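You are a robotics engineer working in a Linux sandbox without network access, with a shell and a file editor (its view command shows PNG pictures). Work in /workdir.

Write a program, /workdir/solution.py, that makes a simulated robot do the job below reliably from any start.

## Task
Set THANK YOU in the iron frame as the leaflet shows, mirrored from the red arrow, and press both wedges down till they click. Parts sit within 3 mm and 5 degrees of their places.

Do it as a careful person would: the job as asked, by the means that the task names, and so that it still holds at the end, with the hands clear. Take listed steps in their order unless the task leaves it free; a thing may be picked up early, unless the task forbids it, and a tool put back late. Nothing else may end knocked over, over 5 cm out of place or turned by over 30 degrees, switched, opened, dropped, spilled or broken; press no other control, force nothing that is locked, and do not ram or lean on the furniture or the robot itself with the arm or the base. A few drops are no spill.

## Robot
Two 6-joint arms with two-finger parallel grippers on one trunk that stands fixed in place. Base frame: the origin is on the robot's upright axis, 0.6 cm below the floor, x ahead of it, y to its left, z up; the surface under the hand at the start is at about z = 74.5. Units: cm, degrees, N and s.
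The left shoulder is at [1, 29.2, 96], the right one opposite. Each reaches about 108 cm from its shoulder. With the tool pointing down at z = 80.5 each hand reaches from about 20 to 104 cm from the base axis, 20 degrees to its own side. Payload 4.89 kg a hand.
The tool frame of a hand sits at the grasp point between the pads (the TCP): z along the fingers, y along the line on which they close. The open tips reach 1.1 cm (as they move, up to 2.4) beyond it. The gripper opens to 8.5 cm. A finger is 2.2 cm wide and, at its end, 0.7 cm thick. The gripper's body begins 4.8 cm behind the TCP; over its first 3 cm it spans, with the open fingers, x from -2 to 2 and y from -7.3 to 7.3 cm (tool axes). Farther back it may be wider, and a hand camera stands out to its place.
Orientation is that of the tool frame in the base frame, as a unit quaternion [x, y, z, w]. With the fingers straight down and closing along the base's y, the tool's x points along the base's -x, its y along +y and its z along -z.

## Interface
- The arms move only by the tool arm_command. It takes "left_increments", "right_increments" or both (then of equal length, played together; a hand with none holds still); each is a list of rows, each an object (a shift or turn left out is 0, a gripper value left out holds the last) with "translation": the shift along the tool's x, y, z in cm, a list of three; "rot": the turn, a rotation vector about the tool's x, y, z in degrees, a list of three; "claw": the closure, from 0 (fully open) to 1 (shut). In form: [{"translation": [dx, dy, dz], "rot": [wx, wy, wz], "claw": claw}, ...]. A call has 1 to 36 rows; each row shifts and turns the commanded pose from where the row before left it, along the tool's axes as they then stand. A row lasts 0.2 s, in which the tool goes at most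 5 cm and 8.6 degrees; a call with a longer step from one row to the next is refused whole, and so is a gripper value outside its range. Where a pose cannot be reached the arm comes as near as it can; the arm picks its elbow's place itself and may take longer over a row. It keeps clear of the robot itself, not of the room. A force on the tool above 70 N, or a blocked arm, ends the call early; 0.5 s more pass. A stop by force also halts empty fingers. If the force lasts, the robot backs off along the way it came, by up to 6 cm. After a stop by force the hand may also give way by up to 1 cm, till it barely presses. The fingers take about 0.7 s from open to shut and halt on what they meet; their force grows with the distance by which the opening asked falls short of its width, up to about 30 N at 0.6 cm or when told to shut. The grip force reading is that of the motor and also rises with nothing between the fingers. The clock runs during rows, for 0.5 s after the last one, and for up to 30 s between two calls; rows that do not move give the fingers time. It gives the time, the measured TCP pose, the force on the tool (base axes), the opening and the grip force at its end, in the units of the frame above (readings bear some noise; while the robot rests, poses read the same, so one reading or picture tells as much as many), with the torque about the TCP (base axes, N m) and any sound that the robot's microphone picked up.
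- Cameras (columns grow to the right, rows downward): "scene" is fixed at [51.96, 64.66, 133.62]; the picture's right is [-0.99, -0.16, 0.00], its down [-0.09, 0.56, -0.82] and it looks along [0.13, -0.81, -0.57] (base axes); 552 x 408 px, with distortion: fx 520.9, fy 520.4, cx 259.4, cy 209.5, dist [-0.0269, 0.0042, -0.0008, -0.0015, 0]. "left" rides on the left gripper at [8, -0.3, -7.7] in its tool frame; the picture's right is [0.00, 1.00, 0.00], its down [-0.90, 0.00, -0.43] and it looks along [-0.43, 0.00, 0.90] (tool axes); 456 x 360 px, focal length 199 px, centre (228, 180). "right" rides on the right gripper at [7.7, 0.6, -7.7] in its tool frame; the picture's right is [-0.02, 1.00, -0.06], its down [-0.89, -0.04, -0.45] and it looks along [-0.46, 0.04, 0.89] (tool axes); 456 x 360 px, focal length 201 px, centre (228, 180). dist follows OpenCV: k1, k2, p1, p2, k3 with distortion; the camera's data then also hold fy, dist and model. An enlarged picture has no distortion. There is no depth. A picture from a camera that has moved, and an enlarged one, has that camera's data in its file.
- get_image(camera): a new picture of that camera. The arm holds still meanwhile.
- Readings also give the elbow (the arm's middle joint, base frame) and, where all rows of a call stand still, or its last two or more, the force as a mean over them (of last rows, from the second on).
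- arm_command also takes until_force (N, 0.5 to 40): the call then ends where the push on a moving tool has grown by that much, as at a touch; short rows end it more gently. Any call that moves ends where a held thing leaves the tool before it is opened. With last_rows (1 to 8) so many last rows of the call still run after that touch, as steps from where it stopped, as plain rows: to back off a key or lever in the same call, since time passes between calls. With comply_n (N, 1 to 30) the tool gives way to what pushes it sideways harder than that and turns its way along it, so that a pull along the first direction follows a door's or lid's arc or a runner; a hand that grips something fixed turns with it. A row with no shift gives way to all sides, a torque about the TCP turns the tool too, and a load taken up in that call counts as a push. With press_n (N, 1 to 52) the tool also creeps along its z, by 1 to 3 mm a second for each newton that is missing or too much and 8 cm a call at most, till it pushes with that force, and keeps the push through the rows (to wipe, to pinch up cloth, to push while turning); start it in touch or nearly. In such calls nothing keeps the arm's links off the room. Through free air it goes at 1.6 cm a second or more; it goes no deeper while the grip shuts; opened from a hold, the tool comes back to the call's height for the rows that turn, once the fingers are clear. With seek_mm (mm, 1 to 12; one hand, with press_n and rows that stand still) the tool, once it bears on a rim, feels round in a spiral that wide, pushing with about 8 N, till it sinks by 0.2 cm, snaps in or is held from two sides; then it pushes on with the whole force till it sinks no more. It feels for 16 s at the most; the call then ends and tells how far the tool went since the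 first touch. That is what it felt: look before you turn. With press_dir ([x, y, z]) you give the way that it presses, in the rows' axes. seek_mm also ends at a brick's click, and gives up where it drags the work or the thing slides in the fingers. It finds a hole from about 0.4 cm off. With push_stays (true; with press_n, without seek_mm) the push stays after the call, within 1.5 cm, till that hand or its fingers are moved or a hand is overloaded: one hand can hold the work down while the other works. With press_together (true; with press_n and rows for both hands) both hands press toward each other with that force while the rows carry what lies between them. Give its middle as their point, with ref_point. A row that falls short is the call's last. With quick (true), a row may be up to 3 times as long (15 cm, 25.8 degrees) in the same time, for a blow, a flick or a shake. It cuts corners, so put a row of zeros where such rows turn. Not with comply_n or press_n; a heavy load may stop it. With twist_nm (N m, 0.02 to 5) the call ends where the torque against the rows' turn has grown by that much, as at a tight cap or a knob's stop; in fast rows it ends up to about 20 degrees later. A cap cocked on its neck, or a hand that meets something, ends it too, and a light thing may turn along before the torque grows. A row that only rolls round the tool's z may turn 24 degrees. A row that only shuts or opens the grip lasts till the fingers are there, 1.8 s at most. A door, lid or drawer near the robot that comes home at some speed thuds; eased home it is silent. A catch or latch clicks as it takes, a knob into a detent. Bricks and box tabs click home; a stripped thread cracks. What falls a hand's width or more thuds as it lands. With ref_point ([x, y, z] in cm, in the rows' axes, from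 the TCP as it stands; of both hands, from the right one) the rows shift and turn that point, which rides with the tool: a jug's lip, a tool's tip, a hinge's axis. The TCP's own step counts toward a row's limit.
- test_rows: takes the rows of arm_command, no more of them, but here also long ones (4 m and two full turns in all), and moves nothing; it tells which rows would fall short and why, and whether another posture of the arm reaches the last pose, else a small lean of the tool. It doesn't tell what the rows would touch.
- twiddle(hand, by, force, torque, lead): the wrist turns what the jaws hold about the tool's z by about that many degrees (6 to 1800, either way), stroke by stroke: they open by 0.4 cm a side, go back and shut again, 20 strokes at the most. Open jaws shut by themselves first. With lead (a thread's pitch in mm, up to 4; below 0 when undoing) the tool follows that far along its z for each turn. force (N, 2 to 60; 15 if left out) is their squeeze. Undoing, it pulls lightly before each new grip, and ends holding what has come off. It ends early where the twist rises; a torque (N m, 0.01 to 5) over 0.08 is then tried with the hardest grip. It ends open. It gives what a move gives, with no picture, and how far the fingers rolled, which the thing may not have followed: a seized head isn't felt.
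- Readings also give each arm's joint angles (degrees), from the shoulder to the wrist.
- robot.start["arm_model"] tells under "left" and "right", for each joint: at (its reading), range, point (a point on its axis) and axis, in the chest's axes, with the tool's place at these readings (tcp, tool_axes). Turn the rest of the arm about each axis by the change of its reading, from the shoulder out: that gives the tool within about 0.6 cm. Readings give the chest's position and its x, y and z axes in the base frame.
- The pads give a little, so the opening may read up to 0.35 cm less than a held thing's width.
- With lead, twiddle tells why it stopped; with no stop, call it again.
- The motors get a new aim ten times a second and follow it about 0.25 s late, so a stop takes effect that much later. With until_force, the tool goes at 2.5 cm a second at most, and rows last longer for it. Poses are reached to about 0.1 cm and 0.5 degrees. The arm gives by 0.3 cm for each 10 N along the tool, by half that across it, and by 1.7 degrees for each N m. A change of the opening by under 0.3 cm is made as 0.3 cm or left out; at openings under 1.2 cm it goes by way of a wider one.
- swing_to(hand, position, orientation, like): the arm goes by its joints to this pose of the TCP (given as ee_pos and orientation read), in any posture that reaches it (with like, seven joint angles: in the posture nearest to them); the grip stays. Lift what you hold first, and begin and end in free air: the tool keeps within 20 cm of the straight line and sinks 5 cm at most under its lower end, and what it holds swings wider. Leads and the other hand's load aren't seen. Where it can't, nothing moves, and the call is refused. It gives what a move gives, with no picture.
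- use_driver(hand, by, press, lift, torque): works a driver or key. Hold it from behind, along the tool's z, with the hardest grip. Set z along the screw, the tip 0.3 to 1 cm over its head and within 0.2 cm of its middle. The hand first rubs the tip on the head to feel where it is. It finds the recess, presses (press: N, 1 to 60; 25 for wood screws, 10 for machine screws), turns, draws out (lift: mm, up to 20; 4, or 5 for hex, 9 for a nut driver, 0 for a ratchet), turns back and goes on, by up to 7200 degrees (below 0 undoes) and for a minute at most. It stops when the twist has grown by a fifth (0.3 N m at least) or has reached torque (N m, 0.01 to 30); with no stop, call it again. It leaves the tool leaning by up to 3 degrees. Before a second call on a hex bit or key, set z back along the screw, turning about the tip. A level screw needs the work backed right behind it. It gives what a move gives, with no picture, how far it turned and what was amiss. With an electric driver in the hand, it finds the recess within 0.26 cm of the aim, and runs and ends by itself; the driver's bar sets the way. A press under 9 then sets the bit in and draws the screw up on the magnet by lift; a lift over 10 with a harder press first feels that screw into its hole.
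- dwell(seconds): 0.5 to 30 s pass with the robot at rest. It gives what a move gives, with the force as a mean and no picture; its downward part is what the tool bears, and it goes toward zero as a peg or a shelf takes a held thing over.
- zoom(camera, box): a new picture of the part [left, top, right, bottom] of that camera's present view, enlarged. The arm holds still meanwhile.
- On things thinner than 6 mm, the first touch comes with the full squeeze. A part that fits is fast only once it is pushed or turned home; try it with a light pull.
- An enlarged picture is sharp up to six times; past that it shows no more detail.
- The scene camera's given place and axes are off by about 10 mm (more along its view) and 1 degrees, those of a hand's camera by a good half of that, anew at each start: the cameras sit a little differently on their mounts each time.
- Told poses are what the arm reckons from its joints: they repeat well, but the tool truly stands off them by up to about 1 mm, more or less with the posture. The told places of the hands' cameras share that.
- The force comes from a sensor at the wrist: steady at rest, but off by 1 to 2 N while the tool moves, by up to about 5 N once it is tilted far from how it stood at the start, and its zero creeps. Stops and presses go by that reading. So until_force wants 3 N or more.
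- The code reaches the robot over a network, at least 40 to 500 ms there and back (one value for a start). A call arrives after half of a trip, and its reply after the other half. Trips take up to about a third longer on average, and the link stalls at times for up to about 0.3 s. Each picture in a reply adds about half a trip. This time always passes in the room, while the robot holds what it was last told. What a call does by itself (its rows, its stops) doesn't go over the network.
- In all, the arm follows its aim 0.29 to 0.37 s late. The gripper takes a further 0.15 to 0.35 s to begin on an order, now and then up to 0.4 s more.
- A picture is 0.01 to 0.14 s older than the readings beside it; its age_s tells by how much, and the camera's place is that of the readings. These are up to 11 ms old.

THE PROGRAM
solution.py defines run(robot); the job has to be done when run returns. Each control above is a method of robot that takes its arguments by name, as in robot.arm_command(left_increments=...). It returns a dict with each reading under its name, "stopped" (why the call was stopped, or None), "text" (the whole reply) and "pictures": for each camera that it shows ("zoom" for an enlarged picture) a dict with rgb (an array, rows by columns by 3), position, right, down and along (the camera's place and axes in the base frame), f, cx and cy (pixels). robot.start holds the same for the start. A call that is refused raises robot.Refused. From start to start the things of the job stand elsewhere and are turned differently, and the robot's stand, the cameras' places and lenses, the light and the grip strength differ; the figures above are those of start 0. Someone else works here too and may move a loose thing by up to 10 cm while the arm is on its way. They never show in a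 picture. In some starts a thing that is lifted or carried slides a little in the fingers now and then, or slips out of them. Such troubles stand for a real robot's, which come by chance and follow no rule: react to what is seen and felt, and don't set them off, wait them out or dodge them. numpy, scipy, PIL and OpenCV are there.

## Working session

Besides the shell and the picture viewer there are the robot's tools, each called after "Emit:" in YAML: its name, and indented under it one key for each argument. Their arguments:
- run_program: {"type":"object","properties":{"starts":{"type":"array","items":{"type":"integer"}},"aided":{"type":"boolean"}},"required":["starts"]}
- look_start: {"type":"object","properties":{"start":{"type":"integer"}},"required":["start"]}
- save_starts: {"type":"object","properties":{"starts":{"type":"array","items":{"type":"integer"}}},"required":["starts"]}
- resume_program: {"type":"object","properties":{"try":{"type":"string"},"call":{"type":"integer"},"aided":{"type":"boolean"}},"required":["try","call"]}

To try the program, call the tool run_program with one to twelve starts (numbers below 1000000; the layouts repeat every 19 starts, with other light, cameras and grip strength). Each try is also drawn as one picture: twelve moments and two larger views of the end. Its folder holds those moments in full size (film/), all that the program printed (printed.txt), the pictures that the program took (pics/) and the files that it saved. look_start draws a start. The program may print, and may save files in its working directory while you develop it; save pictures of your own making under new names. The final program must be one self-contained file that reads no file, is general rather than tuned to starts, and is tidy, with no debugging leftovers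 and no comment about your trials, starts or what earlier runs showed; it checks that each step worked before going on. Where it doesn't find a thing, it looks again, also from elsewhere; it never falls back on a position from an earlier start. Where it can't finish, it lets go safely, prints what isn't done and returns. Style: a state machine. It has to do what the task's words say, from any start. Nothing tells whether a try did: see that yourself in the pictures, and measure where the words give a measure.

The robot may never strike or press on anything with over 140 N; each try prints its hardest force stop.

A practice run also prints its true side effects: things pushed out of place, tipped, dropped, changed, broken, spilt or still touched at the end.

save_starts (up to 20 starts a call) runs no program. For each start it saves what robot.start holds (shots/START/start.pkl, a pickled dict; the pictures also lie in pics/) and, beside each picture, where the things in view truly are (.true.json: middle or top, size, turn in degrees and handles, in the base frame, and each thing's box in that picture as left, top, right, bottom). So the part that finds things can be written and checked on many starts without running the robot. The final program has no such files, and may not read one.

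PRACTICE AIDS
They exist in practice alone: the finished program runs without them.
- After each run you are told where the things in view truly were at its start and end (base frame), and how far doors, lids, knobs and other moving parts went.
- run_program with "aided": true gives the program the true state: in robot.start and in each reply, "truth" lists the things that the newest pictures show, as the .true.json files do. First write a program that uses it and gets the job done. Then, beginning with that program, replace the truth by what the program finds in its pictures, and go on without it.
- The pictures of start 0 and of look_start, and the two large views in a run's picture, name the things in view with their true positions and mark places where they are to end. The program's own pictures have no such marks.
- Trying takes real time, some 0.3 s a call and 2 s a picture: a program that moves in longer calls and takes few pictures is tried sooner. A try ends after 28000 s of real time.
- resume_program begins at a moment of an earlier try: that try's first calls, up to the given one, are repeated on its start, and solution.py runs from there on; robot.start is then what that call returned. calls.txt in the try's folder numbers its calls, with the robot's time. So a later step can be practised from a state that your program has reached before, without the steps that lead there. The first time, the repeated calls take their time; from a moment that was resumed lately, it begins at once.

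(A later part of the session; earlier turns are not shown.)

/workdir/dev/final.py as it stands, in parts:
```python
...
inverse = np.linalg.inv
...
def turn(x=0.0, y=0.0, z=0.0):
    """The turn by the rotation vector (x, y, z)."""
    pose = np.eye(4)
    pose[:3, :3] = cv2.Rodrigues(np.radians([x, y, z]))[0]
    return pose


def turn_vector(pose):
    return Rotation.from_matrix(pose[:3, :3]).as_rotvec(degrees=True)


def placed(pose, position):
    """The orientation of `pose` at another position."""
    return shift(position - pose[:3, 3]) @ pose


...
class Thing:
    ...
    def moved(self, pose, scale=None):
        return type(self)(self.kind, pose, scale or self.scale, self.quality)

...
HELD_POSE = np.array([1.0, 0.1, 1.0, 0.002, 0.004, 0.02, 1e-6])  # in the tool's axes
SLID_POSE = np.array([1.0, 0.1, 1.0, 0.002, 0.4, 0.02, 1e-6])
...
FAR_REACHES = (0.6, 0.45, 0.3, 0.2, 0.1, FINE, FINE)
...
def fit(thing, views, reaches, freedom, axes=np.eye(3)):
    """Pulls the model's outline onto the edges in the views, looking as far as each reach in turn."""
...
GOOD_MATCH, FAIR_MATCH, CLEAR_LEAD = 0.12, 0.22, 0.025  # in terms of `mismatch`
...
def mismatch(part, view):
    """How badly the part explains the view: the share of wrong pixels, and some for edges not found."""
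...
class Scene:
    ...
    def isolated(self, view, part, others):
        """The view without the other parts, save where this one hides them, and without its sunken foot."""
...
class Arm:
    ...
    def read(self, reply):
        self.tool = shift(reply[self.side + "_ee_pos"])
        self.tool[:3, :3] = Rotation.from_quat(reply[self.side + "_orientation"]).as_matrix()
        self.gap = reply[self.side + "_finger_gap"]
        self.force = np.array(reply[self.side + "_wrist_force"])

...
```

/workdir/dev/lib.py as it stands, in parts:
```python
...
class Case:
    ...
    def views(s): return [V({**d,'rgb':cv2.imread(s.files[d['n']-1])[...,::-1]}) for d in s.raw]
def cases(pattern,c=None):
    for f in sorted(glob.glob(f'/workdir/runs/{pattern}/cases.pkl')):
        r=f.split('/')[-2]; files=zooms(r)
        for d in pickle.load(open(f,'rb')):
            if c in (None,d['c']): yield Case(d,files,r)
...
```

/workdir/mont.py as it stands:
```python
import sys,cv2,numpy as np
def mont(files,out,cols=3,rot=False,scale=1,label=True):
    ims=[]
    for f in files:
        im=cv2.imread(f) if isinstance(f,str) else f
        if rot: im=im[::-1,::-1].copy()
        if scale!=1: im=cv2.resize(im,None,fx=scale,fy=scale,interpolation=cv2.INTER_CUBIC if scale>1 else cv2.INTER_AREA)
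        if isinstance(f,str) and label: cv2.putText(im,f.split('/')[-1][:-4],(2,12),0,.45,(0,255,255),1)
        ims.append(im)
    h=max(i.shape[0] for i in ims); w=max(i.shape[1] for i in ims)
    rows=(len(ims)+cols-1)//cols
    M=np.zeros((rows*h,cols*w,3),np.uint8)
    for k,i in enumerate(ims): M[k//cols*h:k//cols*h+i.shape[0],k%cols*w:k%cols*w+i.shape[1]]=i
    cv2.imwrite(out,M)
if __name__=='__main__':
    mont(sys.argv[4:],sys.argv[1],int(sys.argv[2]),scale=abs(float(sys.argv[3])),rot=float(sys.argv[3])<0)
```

```bash
cd /workdir && cat dev/src/4_arm.py; cat dev/lib.py; cat dev/debug.py; ls runs | tail -40
```

```text
# ------------------------------------------------------------------------------------------------
# The arms

FULL_GAP, EMPTY_GAP = 8.5, 1.0
GIVE = np.array([0.012, 0.012, 0.04])  # of the arm, per newton
FOLDED_REACH = 17.0                    # from shoulder to wrist; any nearer, the arm meets itself
TRIM_GAIN = 0.7                        # below 1, since the joints move in small steps and would hunt
HAND_DOWN = turn(y=180)


class Setback(Exception):
    """A step did not work; the state machine gets the hand clear and tries again."""


class OutOfReach(Setback):
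    """The hand fell short of a pose in free air."""


def hand_pose(position, yaw, pitch=0.0):
    """Fingers down, camera looking toward `yaw`; a positive pitch makes it look more steeply."""
    return shift(position) @ turn(z=yaw) @ HAND_DOWN @ turn(y=pitch)


def tip_reach(gap):
    """How far the fingertips reach beyond the TCP at this opening."""
    return np.interp(gap, (0.0, 1.7, 3.4, 4.25, 5.4, 6.45, 7.5, 8.5), (2.38, 2.39, 2.28, 2.18, 1.99, 1.76, 1.45, 1.07))


def finger_bodies(gap):
    """Convex sets of points, in the tool's axes, that cover the pads, the fingers and the palm."""
    tip, inner = tip_reach(gap), gap / 2

    def section(half_width, near, far, z):
        return [(x, y, z) for x in (-half_width, half_width) for y in (near, far)]

    finger = [section(1.15, inner + 0.02, inner + 0.8, tip) + section(1.15, inner + 0.02, inner + 0.8, tip - 3.8),
              section(0.85, inner + 0.5, inner + 1.4, tip - 0.6) + section(1.0, inner + 0.5, inner + 1.9, tip - 3.8),
              section(1.7, inner, inner + 3.9, tip - 4.2) + section(2.1, 0.7, inner + 4.5, -5.5)]
    bodies = [np.array(points) * (1, side, 1) for points in finger for side in (1, -1)]
    return bodies + [np.array(section(2.1, -4.0, 4.0, -4.8) + section(2.1, -4.0, 4.0, -7.0))]


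class Arm:
    """One arm with its gripper and its camera."""

    def __init__(self, robot, side):
        self.robot, self.side = robot, side
        self.read(robot.start)
        self.aim, self.claw = self.tool, 0.0
        self.clicks = []    # where the hand was whenever a click was heard
        self.failures = []  # tool poses that did not work, each with the radius within which it warns
        picture = robot.start["pictures"][side]
        self.lens = picture["f"], np.array([picture["cx"], picture["cy"]]), np.array(picture["rgb"].shape[1::-1])
        self.mount = inverse(self.tool) @ self.told_pose(picture)
        self.offset = np.eye(4)
        self.white = np.ones(3)
        model = robot.start["arm_model"][side]
        points, axis = np.array(model["point"]), np.array(model["axis"][1])
        self.base = points[0] + robot.start["chest position"]
        links = np.diff(points[[1, 3, 4]], axis=0)
        self.upper_arm, self.forearm = length(links - np.outer(links @ axis, axis))
        self.side_step = (points[6] - points[0]) @ axis
        self.wrist_link = abs((points[6] - points[4]) @ model["axis"][5])
        self.hand_length = abs((model["tcp"] - points[4]) @ model["axis"][6])
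        aside = self.base + carry(turn(z=30.0 * np.sign(self.base[1])), [38.0, 0.0, 12.0])
        self.rest = hand_pose(aside, self.heading(aside))

    def read(self, reply):
        self.tool = shift(reply[self.side + "_ee_pos"])
        self.tool[:3, :3] = Rotation.from_quat(reply[self.side + "_orientation"]).as_matrix()
        self.gap = reply[self.side + "_finger_gap"]
        self.force = np.array(reply[self.side + "_wrist_force"])

    @property
    def position(self):
        return self.tool[:3, 3]

    def heading(self, point):
        """The direction in which the arm stretches when its wrist is over this point."""
        away = (np.asarray(point) - self.base)[..., :2]
        sideways = np.arcsin(np.clip(self.side_step / length(away), -1.0, 1.0))
        return bearing(away.T) - np.degrees(sideways)

    def posture(self, tools):
        """For an array of tool poses: the reach to spare (below 0: out of reach), and both wrist joints."""
        along = tools[:, :3, 2]
        wrist = tools[:, :3, 3] - self.hand_length * along
        heading = np.radians(self.heading(wrist))
        across = np.column_stack([-np.sin(heading), np.cos(heading), np.zeros(len(tools))])
        link = unit(np.cross(along, across))
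        joint = wrist - self.wrist_link * link - self.side_step * across
        roll = np.degrees(np.arccos(np.clip(-(tools[:, :3, 0] * link).sum(axis=1), -1.0, 1.0)))
        spare = np.min([self.upper_arm + self.forearm - 0.5 - length(joint - self.base),
                        length(joint - self.base) - FOLDED_REACH,
                        length((wrist - self.base)[:, :2]) - 26.0,
                        (167.0 - roll) / 2,
                        50.0 * (0.95 - np.abs((along * across).sum(axis=1)))], axis=0)
        return spare, wrist, joint

    def resting_bulk(self):
        """Boxes round the shoulder and the hand while the arm rests."""
        return [Box(placed(self.rest, self.base), np.array([14.0, 24.0, 50.0])),
                Box(self.rest @ shift([3.0, 0.0, -17.0]), np.array([11.0, 10.0, 20.0]))]

    def failures_near(self, tools):
        """For an array of tool poses: how often about the same pose did not work."""
        return sum((length(tools[:, :3, 3] - pose[:3, 3]) < radius)
                   & (length(tools[:, :3, :3] - pose[:3, :3]).max(axis=1) < 0.35) for pose, radius in self.failures)

    def path(self, start, goal, step):
        """Poses along a straight line, gentle at both ends, turning the way that the wrist allows."""
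        def split(pose):
            axis = np.cross(-UP, pose[:3, 2])
            lean = unit(axis) * np.degrees(np.arctan2(length(axis), -pose[2, 2]))
            heading = self.heading(pose[:3, 3])
            yaw = heading + wrapped(bearing((turn(*-lean) @ pose @ HAND_DOWN)[:3, 0]) - heading)
            return np.concatenate([pose[:3, 3], lean, [yaw]])

        first = split(start)
        change = split(goal) - first
        steps = max(length(change[:3]) / step, (length(change[3:6]) + abs(change[6])) / 8.3)
        shares = np.ones(max(1, int(np.ceil(steps))))
        if steps > 1:
            shares = np.concatenate([[0.5], shares[1:], [0.5]])
        states = first + np.outer(np.cumsum(shares) / shares.sum(), change)
        return [shift(state[:3]) @ turn(*state[3:6]) @ turn(z=state[6]) @ HAND_DOWN for state in states]

    def command(self, poses, claw=None, **options):
        """One call that leads the commanded pose through `poses`; tells why it stopped early, if it did."""
        rows = []
        for before, after in zip([self.aim] + poses, poses):
            change = inverse(before) @ after
            rows.append({"translation": change[:3, 3].round(4).tolist(), "rot": turn_vector(change).round(4).tolist()})
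        if claw is not None:
            rows[0]["claw"] = self.claw = claw
        try:
            reply = self.robot.arm_command(**{self.side + "_increments": rows}, **options)
        except self.robot.Refused as refusal:
            raise Setback(f"a move was refused: {refusal}")
        self.read(reply)
        if any(sound in str(reply.get("heard")) for sound in ("snap", "click")):
            self.clicks.append(self.position)
        if not reply["stopped"]:
            self.aim = poses[-1]
        elif "row's line" in reply["stopped"]:
            way = unit(poses[-1][:3, 3] - self.aim[:3, 3])
            self.aim = shift(way * (way @ (self.position - self.aim[:3, 3]))) @ self.aim
        else:
            self.aim = self.tool
        return reply["stopped"]

    def move(self, *goals, step=4.5, gap=None):
        """Goes through free air by way of the goals, and makes sure that it arrived."""
        claw = None if gap is None else float(np.clip(1 - gap / FULL_GAP, 0.0, 1.0))
        for _ in range(3):
            poses = [self.aim]
            for goal in goals:
                poses += self.path(poses[-1], goal, step)
            poses = poses[1:] + [goals[-1]]
            for first in range(0, len(poses), 36):
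                if stopped := self.command(poses[first:first + 36], claw):
                    raise Setback(stopped)
            error = inverse(self.tool) @ goals[-1]
            if length(error[:3, 3]) < 0.3 and length(turn_vector(error)) < 1.2:
                return
            self.aim, goals = self.tool, goals[-1:]
        self.failures.append((goals[-1], 7.0))
        raise OutOfReach(f"the {self.side} hand does not get to its pose")

    def settle(self, goal):
        """Trims the commanded pose until the measured one is at the goal, above all across the pads."""
        for slack in np.linspace(1.0, 2.0, 14):
            miss, twist = goal[:3, 3] - self.position, turn_vector(goal @ inverse(self.tool))
            if abs(miss @ goal[:3, 1]) < 0.02 * slack and length(miss) < 0.12 and length(twist) < 0.4 * slack:
                return
            self.command([placed(turn(*TRIM_GAIN * twist) @ self.aim, self.aim[:3, 3] + TRIM_GAIN * miss)] * 2)

    def feel(self, way, force, step=0.15):
        """Shifts the hand by `way` until it touches something; tells whether it did."""
        count = int(np.clip(np.ceil(length(way) / step), 1, 36))
        poses = [shift(way * (index + 1) / count) @ self.aim for index in range(count)]
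        return bool(self.command(poses, until_force=force))

    def seek(self, force):
        """Bears down on a rim and feels round on it for the opening."""
        self.command([self.aim] * 2, press_n=force, seek_mm=3, press_dir=(-self.aim[2, :3]).round(4).tolist())
        self.aim = self.tool

    def push(self, force):
        """Leads the commanded pose on until the hand bears straight down with about this force."""
        if stopped := self.command([shift((self.force - UP * force) * GIVE) @ self.aim] * 6):
            raise Setback(stopped)

    def open_to(self, gap):
        self.command([self.aim], claw=float(np.clip(1 - gap / FULL_GAP, 0.0, 1.0)))

    @staticmethod
    def told_pose(picture):
        pose = shift(picture["position"])
        axes = np.column_stack([picture["right"], picture["down"], picture["along"]])
        pose[:3, :3] = Rotation.from_matrix(axes).as_matrix()
        return pose

    def within_reach(self, tool):
        """The pose, shifted toward or away from the shoulder as far as the arm needs."""
        inward = np.append(unit((self.base - tool[:3, 3])[:2]), 0.0)
        tools = np.array([shift(inward * way) @ tool for way in sorted(range(-25, 40), key=abs)])
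        return tools[np.argmax(self.posture(tools)[0] > 1.0)]

    def vantage(self, target, distance, yaw, pitch):
        """A tool pose from which the camera sees the target, clear of the fingers."""
        tool = hand_pose(np.zeros(3), yaw, pitch)
        sight = carry(tool @ self.mount, unit(np.array([0.0, -0.12, 1.0])) * distance)
        return self.within_reach(placed(tool, target - sight))

    def look(self, box):
        """An enlarged picture of the part of the camera's view that holds the box."""
        f, centre, size = self.lens
        local = carry(inverse(self.tool @ self.mount @ self.offset), box.corners())
        pixels = f * local[:, :2] / np.maximum(local[:, 2:], 1.0) + centre
        low = np.clip(np.floor(pixels.min(axis=0)), 0, size - 24)
        high = np.clip(np.ceil(pixels.max(axis=0)), low + 24, size)
        try:
            picture = self.robot.zoom(camera=self.side, box=[int(v) for v in (*low, *high)])["pictures"]["zoom"]
        except self.robot.Refused as refusal:
            raise Setback(f"a picture was refused: {refusal}")
        told = self.told_pose(picture)
        self.tool = told @ inverse(self.mount)
        rgb = cv2.GaussianBlur(picture["rgb"].astype(np.float32), (0, 0), 0.8)
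        view = View(rgb, told @ self.offset, picture["f"], (picture["cx"] - 0.5, picture["cy"] - 0.5), self.white)
        return view.without(carry(self.tool, body) for body in finger_bodies(self.gap))
import os
os.environ.setdefault('OMP_NUM_THREADS','1'); os.environ.setdefault('OPENBLAS_NUM_THREADS','1')
import glob,pickle,time,sys,json
sys.path.insert(0,'/workdir')
for _f in sorted(glob.glob('/workdir/dev/src/[0-9]*.py')):
    exec(compile(open(_f).read(),_f,'exec'))
from mont import mont
np.set_printoptions(suppress=True,linewidth=200,precision=2)
def load(s):
    f=sorted(glob.glob(f'/workdir/runs/*_start{s}/data.pkl'))[-1]
    return pickle.load(open(f,'rb'))
def V(d):
    rgb=cv2.GaussianBlur(d['rgb'].astype(np.float32),(0,0),0.8)
    h,w=rgb.shape[:2]
    return View(rgb,d['pose'],d['f'],d['centre'],d['white'],np.unpackbits(d['seen'])[:h*w].reshape(h,w))
def bgr(v): return np.clip(v.rgb,0,255).astype(np.uint8)[...,::-1].copy()
def kind_of(t):
    n=t['name']
    if n.startswith('letter'): return n.split()[1].upper()
    if 'sprig' in n: return 'sprig'
    if 'wedge' in n: return 'wedge'
def draw(im,v,thing,col=(0,0,255),k=1):
    p,n,r=v.visible_outline(thing)
    for q in v.project(p) if len(p) else []:
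        x,y=np.round((q+.5)*k-.5).astype(int)
        if 0<=x<im.shape[1] and 0<=y<im.shape[0]: im[y,x]=col
    return im
DS=[1,3,4,5,7,9,12,16,21,24]
def truths(D):
    TT={}
    for d in D['cal']+[x['over'] for c,T,st in D['scan'] for x in st]:
        for t in d['truth']: TT[t['name'],tuple(t['centre'])]=t
    return list(TT.values())
exec(open('/workdir/dev/replay.py').read())
def zooms(r): return sorted(glob.glob(f'/workdir/runs/{r}/pics/*_zoom.png'),key=lambda f:int(f.split('/')[-1].split('_')[0]))
class Case:
    def __init__(s,d,files,run):
        s.__dict__.update(d); s.files=files; s.raw=d['views']; del s.views; s.n=s.raw[-1]['n']; s.run=run
        S=s.S=Bench([]); S.frame=d['frame'] and Frame(*d['frame']); S.loose=[Part(*p) for p in d['loose']]; S.filled=[SLOTS[i] for i in d['filled']]
        S.board=d['board'] and Box(*d['board']); S.leaflet=d['leaflet'] and Box(*d['leaflet'])
        s.held=d['held'] and Part(*d['held']); s.part=d.get('part') and Part(*d['part'])
    @cached_property
    def views(s): return [V({**d,'rgb':cv2.imread(s.files[d['n']-1])[...,::-1]}) for d in s.raw]
def cases(pattern,c=None):
    for f in sorted(glob.glob(f'/workdir/runs/{pattern}/cases.pkl')):
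        r=f.split('/')[-2]; files=zooms(r)
        for d in pickle.load(open(f,'rb')):
            if c in (None,d['c']): yield Case(d,files,r)
def dots(v,f,text=''):
    im=bgr(v); im[v.seen==0]=(im[v.seen==0]*.7+(50,0,0)).astype(np.uint8)
    p,n,r=v.visible_outline(f)
    if len(p):
        miss,found=v.find_edges(p,n,r,FINE); ok=found&(np.abs(miss)<np.maximum(.03,1.2/v.density(p)))
        for q,o in zip(v.project(p),ok): cv2.circle(im,tuple(np.round(q).astype(int)),1,(0,255,0) if o else (0,0,255),-1)
    cv2.putText(im,text,(2,16),0,.55,(0,255,255),2); return im


# ---- development instrumentation
import pickle, sys, time, os, traceback
MOST_SETBACKS = 12; FAULTS = 0
np.set_printoptions(suppress=True, linewidth=200, precision=2)
_LOG = []; CASES = []
def log(*a):
    _LOG[0].write(' '.join(('%.3f' % x if isinstance(x, (float, np.floating)) else str(x)) for x in a) + '\n'); _LOG[0].flush()
class Recorder:
    def __init__(s, robot): s.r, s.Refused, s.start, s.calls, s.t, s.pics = robot, robot.Refused, robot.start, [], 0, 0
    def __getattr__(s, n):
        def f(**k):
            try: r = getattr(s.r, n)(**k)
            except s.Refused as e: s.calls.append((n, k, str(e))); raise
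            s.t = r.get('t', s.t); s.pics += n == 'zoom'
            s.calls.append((n, k, {**r, 'pictures': {c: {a: b for a, b in p.items() if a != 'rgb'} for c, p in r['pictures'].items()}}))
            extra = {a: b for a, b in r.items() if not a.startswith(('left', 'right', 'chest')) and a not in ('t', 'text', 'pictures', 'truth') and 'joints allow' not in a and b}
            if 'press_n' in k: h = 'left' if 'left_increments' in k else 'right'; log('      press', k['press_n'], r[h + '_ee_pos'], r[h + '_wrist_force'])
            if time.process_time() > 420: raise RuntimeError('too long')
            if extra and 'as much as was asked' not in str(extra): log('      #%d' % len(s.calls), str(extra)[:110])
            return r
        return f
def instrument(job, rec):
    G = globals()
    def wrap(obj, name, after=None, before=None):
        orig = obj[name] if isinstance(obj, dict) else getattr(obj, name)
        def f(*a, **k):
            if before: before(*a, **k)
            r = orig(*a, **k)
            if after: after(r, *a, **k)
            return r
        f.__name__ = name
        if isinstance(obj, dict): obj[name] = f
        else: setattr(obj, name, f)
    for n in 'find_frame calibrate survey search pick set_down bring insert check_seat press inspect recover look_round unload finish'.split():
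        def b(n=n):
            p = job.plan; S['state'] = n
            log('[%s] #%d t=%.0f pic=%d cpu=%.0f' % (n, len(rec.calls), rec.t, rec.pics, time.process_time()), *((p.part.kind, p.arm.side, p.cost, 'slot' if p.slot else 'STOP', p.part.position, p.grasp[:3, 3], turn_vector(inverse(HAND_DOWN) @ p.grasp)) if n == 'pick' else ()))
        wrap(job, n, before=b)
    def mm(r, part, view):
        c = sys._getframe(2).f_code.co_name
        names = [f.name for f in traceback.extract_stack(limit=9)]
        if 'recognise' in names: c = 'recognise'
        else:
            log('    mismatch', c, part.kind, float(r), 'q', float(part.quality), 'pic', rec.pics, 'in frame', carry(inverse(job.bench.frame.pose), part.position))
        if 'HOOK' in G: G['HOOK'](c, part, view, r, rec.pics)
    wrap(G, 'mismatch', mm)
    wrap(job.bench, 'recognise', lambda r, v, p, g: r[0] and log('    recognise', len(v), r[0].kind, float(r[1]), float(r[2]), r[0].position, 'tilt %.0f' % tilt(r[0].pose), 'pic', rec.pics))
    wrap(G, 'solve_hand_eye', lambda r, *a, **k: log('    handeye', r[0][:3, 3], turn_vector(r[0]), r[1].position, float(bearing(r[1].pose[:3, 0])), float(r[1].scale * 19.5), r[2] * 10))
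    S = {}
    wrap(job, 'track_frame', lambda r, *a, **k: log('    frame q', float(job.bench.frame.quality), 'moved', carry(inverse(S['f'].pose), job.bench.frame.position), float(turn_vector(inverse(S['f'].pose) @ job.bench.frame.pose)[2]), 'pic', rec.pics), lambda *a, **k: S.update(f=job.bench.frame))
    def grasp(r, *a, **k):
        a, b = inverse(S['g']), inverse(job.plan.grasp)
        log('    grasp change', b[:3, 3] - a[:3, 3], turn_vector(b @ inverse(a)), 'gap %.2f/%.2f' % (job.arm.gap, job.plan.width))
    wrap(job, 'measure_grasp', grasp, lambda *a, **k: S.update(g=job.plan.grasp))
    def seated(r, part, slot, *a):
        if part.kind == slot.kind:
            e = min((inverse(t) @ part.pose for t in job.bench.frame.seat(slot).twins()), key=lambda e: -e[0, 0])
            if length(e[:3, 3]) < 3: log('    seated', part.kind, r, e[:3, 3], turn_vector(e))
    wrap(job.bench, 'is_seated', seated)
    for arm in job.arms:
        def rel(arm=arm): return carry(inverse(job.seat()), job.held().position) if job.holding and job.plan.slot else ''
        wrap(arm, 'feel', lambda r, way, *a, arm=arm, rel=rel, **k: log('    feel', r, 'way %.2f went %.2f' % (length(way), length(arm.position - S['p'])), 'F', arm.force, rel()), lambda *a, arm=arm, **k: S.update(p=arm.position.copy()))
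        wrap(arm, 'settle', lambda r, goal, arm=arm: log('    settle', len(rec.calls) - S['n'], (inverse(goal) @ arm.tool)[:3, 3], turn_vector(inverse(goal) @ arm.tool)), lambda g: S.update(n=len(rec.calls)))
    wrap(job.bench, 'route', lambda r, arm, goal, load=None: load and r and log('    carry', len(r), 'stations; load in board', carry(inverse(job.bench.board.pose), [(t @ inverse(job.plan.grasp))[:3, 3] for t in [arm.aim] + r]).round(1).tolist(), 'half', job.bench.board.half))
    def plain(t): return t and (t.kind, t.pose, t.scale)
    def pk(v): return dict(n=S[id(v.rgb)], pose=v.pose, f=v.f, centre=v.centre, white=v.white, seen=np.packbits(v.seen))
    for arm in job.arms: wrap(arm, 'look', lambda v, box: S.update({id(v.rgb): rec.pics}))
    def case(c, views, **k):
        b = job.bench
        CASES.append(dict(c=c, by=S.get('state'), views=[pk(v) for v in views], frame=plain(b.frame), loose=[plain(p) for p in b.loose], filled=[SLOTS.index(s) for s in b.filled],
                          board=b.board and tuple(b.board), leaflet=b.leaflet and tuple(b.leaflet), tool=job.arm.tool, gap=job.arm.gap, held=plain(job.held()), **k))
    wrap(job, 'track_frame', before=lambda v, **k: case('track', v))
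    wrap(job, 'measure_grasp', before=lambda v, *a, **k: case('grasp', [v]))
    wrap(job, 'take_stock', before=lambda v, area: case('stock', v, area=tuple(area)))
    wrap(job.bench, 'confirm', before=lambda p, v: case('confirm', v, part=plain(p)))
    wrap(job.bench, 'recognise', before=lambda v, p, g: case('recognise', v, point=p))
    wrap(G, 'fit_frame_afresh', before=lambda v, g: case('afresh', [v], guess=plain(g)))
    if FAULTS:
        rng = np.random.default_rng(int(abs(rec.start['pictures']['left']['position'][0] * 1e4))); todo = set(rng.choice(range(1, 11), FAULTS, replace=False))
        def drop():
            k = SLOTS.index(job.plan.slot)
            if k not in todo: return
            todo.discard(k); arm = job.arm; T = job.over_seat()
            if len(todo) % 2 == 0:
                job.travel(T); job.doubt = job.seat()[:3, 3]; raise Setback('TEST SETBACK WHILE HOLDING')
            p = job.bench.frame.world([rng.uniform(-12, 12), rng.uniform(-7.5, 7.5), 0])
            job.travel(arm.within_reach(placed(T, np.append(p[:2], T[2, 3]))))
            arm.open_to(arm.gap + 1.0); arm.open_to(0.0)
            raise Setback('TEST DROP at %s' % carry(inverse(job.bench.frame.pose), p))
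        wrap(job, 'bring', before=drop)
    G['print'] = lambda *a: (sys.stdout.write(' '.join(map(str, a))[:150] + '\n'), log('PRINT', *a))
def run(robot, name='log.txt'):
    _LOG[:] = [open(name, 'w')]
    rec = Recorder(robot); job = Job(rec); instrument(job, rec); globals()['JOB'] = job
    try: job.run()
    finally:
        if name == 'log.txt': pickle.dump((robot.start, rec.calls), open('record.pkl', 'wb')); pickle.dump(CASES, open('cases.pkl', 'wb'))
038_start74
038_start75
039_start69
039_start70
039_start75
040_start28
040_start37
040_start40
040_start42
040_start50
040_start61
040_start62
040_start69
041_start25
041_start34
041_start61
041_start62
041_start69
041_start70
041_start74
041_start75
042_start76
042_start77
042_start78
042_start79
042_start80
042_start81
042_start82
042_start83
042_start84
043_start85
043_start86
043_start87
043_start88
043_start89
043_start90
043_start91
043_start92
043_start93
043_start94
```

```bash
cd /workdir && cat dev/src/3_scene.py; cat dev/replay.py; cat runs/043_start86/printed.txt | head -40; ls runs/043_start86
```

```text
# ------------------------------------------------------------------------------------------------
# Finding the board, the leaflet and the parts

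BOARD_THICKNESS = 0.78
LEAFLET_LEAN = 30.0
LEAST_SLOPE, EDGE_SLOPE, STEEP_SLOPE = 6.0, 20.0, 45.0  # of a part that lies across an edge or leans on it
UPRIGHT = (np.eye(4),)
SIDEWAYS = (turn(y=90), turn(y=-90), turn(x=90), turn(x=-90))
TOPPLED = SIDEWAYS + (turn(x=180),)
SAME_PLACE = 1.0  # the middles of two parts are never nearer than this
GOOD_MATCH, FAIR_MATCH, CLEAR_LEAD = 0.12, 0.22, 0.025  # in terms of `mismatch`


def mosaic(views, plane, half, density):
    """The mean of the views' layers on a rectangle, and a view that looks squarely at it."""
    flats = [view.facing(plane, half, density) for view in views]
    seen = np.array([flat.seen for flat in flats])
    layers = (np.array([flat.layers for flat in flats]) * seen[..., None]).sum(axis=0)
    flats[0].seen = seen.max(axis=0)
    return layers / np.maximum(seen.sum(axis=0, dtype=np.float32), 1)[..., None], flats[0]


def find_board(views, frame):
    """The green rectangle that the frame lies on."""
    plane = frame.pose @ shift(-UP * FRAME_HEIGHT * frame.scale)
    layers, flat = mosaic(views, plane, (60.0, 35.0), 4.0)
    iron = ndimage.binary_dilation(frame.paint(flat), iterations=8)
    patches, _ = ndimage.label(ndimage.binary_opening((layers[..., GREEN] > 0.5) | iron, iterations=4))
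    pixels = np.argwhere((patches == np.median(patches[iron])) & ~iron)[:, ::-1]
    if len(pixels) < np.count_nonzero(iron):
        return None
    points = flat.at_level(pixels, plane[2, 3])
    _, _, yaw = cv2.minAreaRect(points[:, :2].astype(np.float32))
    axes = turn(z=bearing(plane[:3, 0]) + (yaw - bearing(plane[:3, 0]) + 45.0) % 90.0 - 45.0)
    low, high = np.percentile(carry(inverse(axes), points), (0.1, 99.9), axis=0)
    low, high = low - (0.15, 0.15, BOARD_THICKNESS), high + (0.15, 0.15, 0.0)
    return Box(axes @ shift((low + high) / 2), (high - low) / 2)


def find_leaflet(views, board):
    """The card that leans behind the board: the plane on which two views agree about its print."""
    half, density = (40.0, 15.0), 2.0

    def card(distance, yaw, lean):
        return (board.pose @ shift([0.0, board.half[1] + distance, -board.half[2]]) @ turn(z=yaw)
                @ turn(x=90.0 - lean) @ shift([0.0, half[1], 0.0]))

    def shared_print(place):
        flats = [view.facing(card(*place), half, density) for view in views]
        both = cv2.erode(flats[0].seen * flats[1].seen, np.ones((5, 5)))
        first, second = (ndimage.gaussian_laplace(flat.layers[..., LIGHT], 1.2) * both for flat in flats)
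        return first * second / (1e-6 + np.sqrt((first ** 2).sum() * (second ** 2).sum()))

    place = max(itertools.product(range(-6, 20), range(-24, 25, 3), [LEAFLET_LEAN]),
                key=lambda place: shared_print(place).sum())
    place = minimize(lambda place: -shared_print(place).sum(), place, method="Nelder-Mead",
                     options={"initial_simplex": place + np.eye(4, 3), "xatol": 0.05}).x
    shares = np.cumsum(shared_print(place).sum(axis=0))
    if shares[-1] < 0.6:
        return None
    left, right = (np.argmax(shares > share * shares[-1]) / density - half[0] for share in (0.03, 0.97))
    return Box(card(*place) @ shift([(left + right) / 2, 0.0, -4.0]),
               np.array([(right - left) / 2 + 3.0, half[1] + 0.5, 4.0]))


def grounds(board, frame, point, angles):
    """The planes that a part near this point may rest on: table, board, frame, or a slope between them."""
    planes = []
    for box in (frame.box(), board):
        local = carry(inverse(box.pose), point)
        beyond = np.abs(local[:2]) - box.half[:2]
        middle = box.pose @ shift([local[0], local[1], 0.0])
        slopes = [np.eye(3)[axis] * np.sign(local[axis]) for axis in range(2)
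                  if -1.0 < beyond[axis] and beyond.max() < 3.0]
        if beyond.max() < 0.8:
            planes.append(middle @ shift(UP * box.half[2]))
            if box is not board:
                planes += [middle @ shift(UP * (box.half[2] + z * frame.scale)) for z in (-CHANNEL_DEPTH, INK_Z)]
                middle = middle @ shift(UP * 0.4)
                slopes = np.vstack([np.eye(3)[:2], -np.eye(3)[:2]])
        planes += [middle @ turn(*np.cross(UP, outward) * angle) for outward in slopes for angle in angles]
        if beyond.max() < -0.8:
            return planes
    return planes + [middle @ shift(-UP * board.half[2])]


def resting(kind, scale, face):
    """The pose of a part that rests on the plane z = 0, turned by `face`."""
    return shift(-UP * Part(kind, face, scale).box().bottom()) @ face


def resting_guesses(kinds, faces, planes, scale):
    for kind, face, plane in itertools.product(kinds, faces, planes):
        pose = resting(kind, scale, face)
        for yaw in range(0, 180 if kind in SYMMETRIC else 360, 15):
            yield Part(kind, plane @ turn(z=yaw) @ pose, scale)


def match_parts(views, point, guesses):
    """Each guess slid to where it matches the views best; the best ones first."""
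    density, size, reach = 6.0, 4.0, 2.0
    pairs, matches = [], []
    for view in views:
        flat = view.facing(shift(point), (size + reach,) * 2, density)
        yellow, green = flat.layers[..., YELLOW], flat.layers[..., GREEN]
        plain = 1 - yellow - green
        evidence = cv2.merge([yellow - 1.3 * green - plain, 0.45 * plain - 0.6 * yellow - 1.1 * green])
        pairs.append((evidence * flat.seen[..., None], view.facing(shift(point), (size,) * 2, density)))
    for guess in guesses:
        scores = 0.0
        for evidence, small in pairs:
            stencil = np.float32(guess.paint(small, relief=False)[..., None] == (WOOD, INK))
            scores += cv2.matchTemplate(evidence, stencil, cv2.TM_CCORR)
        _, score, _, (column, row) = cv2.minMaxLoc(scores)
        offset = [column / density - reach, reach - row / density, 0.0]
        matches.append((score, guess.moved(shift(offset) @ guess.pose)))
    return [part for _, part in sorted(matches, key=lambda match: -match[0])]


def widened(image, pixels):
    return cv2.dilate(image, np.ones((2 * int(pixels) + 1,) * 2))


def mismatch(part, view):
    """How badly the part explains the view: the share of wrong pixels, and some for edges not found."""
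    part = fit(part, [view], NEAR_REACHES, NEARBY_POSE)
    labels = part.paint(view)
    shown = np.count_nonzero(labels * view.seen)
    if shown <= 0.3 * np.count_nonzero(labels):
        return 1.0
    rim = widened(labels, 0.25 * view.density(part.position)) > 0
    yellow, green, light, _ = cv2.split(view.layers)
    lit = np.clip((light - light[labels > 0].max() + 1.5) / 0.4, 0, 1)  # dark ink may mirror the green board
    wrong = np.choose(labels, [np.maximum(2 * yellow - 1, 0) * rim, np.maximum(1 - 2 * yellow, green),
                               np.maximum(yellow, green * lit)])
    return (wrong * view.seen).sum() / shown + 0.15 * (1 - part.quality)


def distinct(parts, angle):
    """Those of the parts that differ from all before them in kind or by more than this angle."""
    kept = []
    for part in parts:
        if all(part.kind != other.kind or part.angle_to(other.pose) > angle for other in kept):
            kept.append(part)
            yield part


def fit_resting(part, views, reaches):
    """Fits a part that lies somewhere; one that is about level is taken to be quite level."""
    size = ANY_SIZE * (part.kind in SPARES)
    if length(part.slope()) > LEAST_SLOPE:
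        part = fit(part, views, reaches, ANY_POSE + size)
    if length(part.slope()) <= LEAST_SLOPE:
        part = fit(part.levelled(), views, reaches, RESTING_POSE + size)
    return part


class Spots:
    """A map of what looks like parts within a rectangle.

    That is what is yellow near the frame, what is not green on the open board, and elsewhere what is
    warmer in colour than the ground, taken as the median along the board's edges.
    """
    DENSITY = 4.0

    def __init__(self, views, area, board, frame):
        self.area = area
        layers, flat = mosaic(views, area.pose, area.half[:2] + 6.0, self.DENSITY)
        self.seen = flat.seen > 0
        rows, columns = np.indices(self.seen.shape)
        self.points = flat.at_level(np.column_stack([columns.ravel(), rows.ravel()]), area.pose[2, 3])
        self.points = self.points.reshape(*rows.shape, 3)
        by_frame = frame.box().plan_distance(self.points) < 2.0
        open_board = (board.plan_distance(self.points) < -2.0) & ~by_frame
        warmth = layers[..., WARMTH][tuple(ndimage.distance_transform_edt(~self.seen, return_indices=True)[1])]
        by_edge = np.abs(carry(inverse(board.pose), self.points)) > board.half - 2.0
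        ground = np.maximum(*(ndimage.median_filter(warmth, size) * by_edge[..., axis]
                              for axis, size in enumerate(((81, 1), (1, 81)))))
        warm = np.clip((warmth - np.maximum(ground, 0.0) - 0.06) / 0.1, 0, 1) * (ground < 0.15)
        wood = ndimage.grey_closing(np.where(by_frame, np.maximum(2 * layers[..., YELLOW] - 1, 0), warm), size=7)
        self.cover = ndimage.white_tophat(np.where(open_board, 1 - layers[..., GREEN], wood) * self.seen, size=40)
        self.strength = ndimage.gaussian_filter(self.cover, 0.8 * self.DENSITY)
        self.taken = self.strength > np.where(by_frame, 0.1, 0.3)

    def lacks(self, part):
        """Whether the map shows that nothing is where this part was."""
        near = (length((self.points - part.position)[..., :2]) < 0.6) & self.seen
        return self.area.plan_distance(part.position) < 0 and near.any() and not self.taken[near].any()

    def middles(self):
        peaks = (self.strength == ndimage.maximum_filter(self.strength, size=15)) & self.taken
        points = self.points.reshape(-1, 3)
        return [np.average(points, axis=0, weights=self.cover.ravel() * (length(points - peak) < 2.5))
                for peak in self.points[peaks] if self.area.plan_distance(peak) < 0]


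class Scene:
    """What is known about the things on the table."""

    def __init__(self):
        self.frame = self.board = self.leaflet = None
        self.loose = []
        self.filled = []  # the slots whose parts are in place
        self.blanks = []  # spots away from the board that only looked like parts

    def others(self, part=None):
        """All known parts, save the one that is where `part` is."""
        parts = self.loose + [self.frame.seat(slot) for slot in self.filled]
        return [other for other in parts if part is None or length(other.position - part.position) > SAME_PLACE]

    def missing(self):
        """The kinds of the kit's parts whose places are not known."""
        return Counter([*SPARES, *(slot.kind for slot in SLOTS)]) - Counter(part.kind for part in self.others())

    def forget(self, part):
        self.loose = [other for other in self.loose if length(other.position - part.position) > SAME_PLACE]

    def is_seated(self, part, slot, proud=0.0):
        """Whether the part sits in the slot, or stands in it at most `proud` too high."""
        seat = self.frame.seat(slot)
        x, y, z = carry(inverse(seat.pose), part.position)
        return (part.kind == slot.kind and abs(x) < 0.3 and abs(y) < 0.2 and -0.3 < z < 0.25 + proud
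                and part.angle_to(seat.pose) < 5.0 + 8.0 * proud)

    def isolated(self, view, part, others):
        """The view without the other parts, save where this one hides them, and without its sunken foot."""
        distance = length(part.position - view.position)
        nearer = [length(other.position - view.position) < distance for other in others]
        bodies = [other.box().corners() for other in others]
        alone, whole = view.without(bodies), part.paint(view) > 0
        alone.seen |= view.without(itertools.compress(bodies, nearer)).seen & whole
        if self.frame.box().plan_distance(part.position) < 0:
            upper = np.maximum(part.box().corners(), (-np.inf, -np.inf, self.frame.position[2] + 0.2))
            beside = view.without([upper]).seen
            alone.seen &= 1 - (beside & widened(beside & whole, 0.3 * view.density(part.position)))
        return alone

    def rate(self, guess, views, others, reaches=FAR_REACHES):
        """The guess fitted to the views, and its mismatch."""
        part = fit_resting(guess, [self.isolated(view, guess, others) for view in views], reaches)
        return part, np.mean([mismatch(part, self.isolated(view, part, others)) for view in views])

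    def confirm(self, known, views):
        """The part as the views show it, if it is still about where it was thought to be; else None."""
        part, wrong = self.rate(known, views, self.others(known))
        still = length(part.position - known.position) < SAME_PLACE and part.angle_to(known.pose) < 8.0
        return part if wrong < FAIR_MATCH and still else None

    def recognise(self, views, point, guesses):
        """The new part that fits the views best, its mismatch, and its lead over the next different guess."""
        others = self.others()
        beside = [other.box().corners() for other in others if other.position[2] > point[2] - 2.0]
        bare = [view.without(beside) for view in views]
        free = (guess for guess in match_parts(bare, point, guesses)
                if all(other.box().distance(guess.position) > 0.2 for other in others))
        likeliest = itertools.islice(distinct(free, 19.0), 14)
        rated = dict(self.rate(guess, views, others, FAR_REACHES[:-2]) for guess in likeliest)
        best, rival, *_ = *distinct(sorted(rated, key=rated.get), 35.0), None, None
        return best, rated.get(best, 1.0), rated.get(rival, 1.0) - rated.get(best, 1.0)
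# usage: exec after lib.py; replay(dir, upto) runs the job against the recorded replies
exec(compile(open('/workdir/dev/debug.py').read(),'/workdir/dev/debug.py','exec'))
class End(BaseException): pass
class Replay:
    class Refused(Exception): pass
    def __init__(s,d,upto):
        s.start,s.calls=pickle.load(open(d+'/record.pkl','rb')); s.i=s.p=0; s.upto=min(upto,len(s.calls))
        s.files=sorted(glob.glob(d+'/pics/*_zoom.png'),key=lambda f:int(f.split('/')[-1].split('_')[0]))
    def __getattr__(s,n):
        def f(**k):
            if s.i>=s.upto: raise End
            m,_,r=s.calls[s.i]
            if m!=n: sys.stdout.write(f'diverged at {s.i} {m} {n}\n'); raise End
            s.i+=1
            if isinstance(r,str): raise s.Refused(r)
            if n=='zoom':
                r={**r,'pictures':{'zoom':{**r['pictures']['zoom'],'rgb':cv2.imread(s.files[s.p])[...,::-1].copy()}}}; s.p+=1
            return r
        return f
def replay(d,upto=10**9):
    try: run(Replay(d,upto),'/workdir/tmp/replay_log.txt')
    except End: pass
def lay(v):
    l=v.layers; return (np.dstack([80/255*(1-v.seen),l[...,1]*.6+l[...,0],l[...,0]])*255*(.5+.5*v.seen[...,None])).clip(0,255).astype(np.uint8)
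def over(v,thing,text=''):
    im=bgr(v); im[v.seen==0]=(im[v.seen==0]*.6+(50,0,0)).astype(np.uint8)
    p,n,r=v.visible_outline(thing)
    for q in v.project(p) if len(p) else []: cv2.circle(im,tuple(np.round(q).astype(int)),1,(0,0,255),-1)
    cv2.putText(im,text,(2,16),0,.55,(0,255,255),2); return im
Setback in pick: the K does not lie as it did
Setback in bring: the wedge cannot be put in as it is held
Setback in set_down: the wedge has turned in the fingers
Not done: the wedge is not in its place
calls.txt
film
film.png
pics
printed.txt
solution.py
```

```bash
cd /workdir && cat > tmp/gr.py <<'EOF'
exec(open('/workdir/dev/lib.py').read())
pat=sys.argv[1]; out=[]
for c in cases(pat,'grasp'):
    part,tool,view,b=c.held,c.tool,c.views[0],c.S
    if part is None or c.gap<1: continue
    others=b.others(); res=[]
    slides=itertools.product((0.0,-20.0,20.0),(0.0,-0.6,0.6),(0.0,0.6),[SLID_POSE])
    for i,(pitch,x,z,freedom) in enumerate([(0,0,0,HELD_POSE),*slides]):
        position=part.position+tool[:3,:3]@(x,0.0,z)
        guess=part.moved(placed(turn(*tool[:3,1]*pitch)@part.pose,position))
        try:
            found=fit(guess,[b.isolated(view,guess,others)],FAR_REACHES,freedom,tool[:3,:3])
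            m=mismatch(found,b.isolated(view,found,others))
        except Exception as e: print('err',e); continue
        a,bb=inverse(tool)@part.pose,inverse(tool)@found.pose
        res.append((m,found.quality,bb[:3,3]-a[:3,3],turn_vector(bb@inverse(a)),found.pose))
        if i==0 and m<GOOD_MATCH and found.quality>0.75: break
    out.append(dict(run=c.run,n=c.n,kind=part.kind,by=c.by,res=res))
pickle.dump(out,open(sys.argv[2],'wb'))
EOF
ls runs/*/cases.pkl | sed 's/runs\///; s/_.*//' | uniq -c; (timeout 560 python3 tmp/gr.py '0[24]*' tmp/g1.pkl & timeout 560 python3 tmp/gr.py '03*' tmp/g2.pkl; wait)
```

```text
      2 011
      4 013
      8 014
      8 017
      6 018
      1 019
      1 020
      1 021
      1 022
      1 023
      6 024
      6 025
      1 026
      1 027
      1 028
      6 029
      5 033
      6 034
      2 036
      4 037
      3 039
      8 040
      8 041
```

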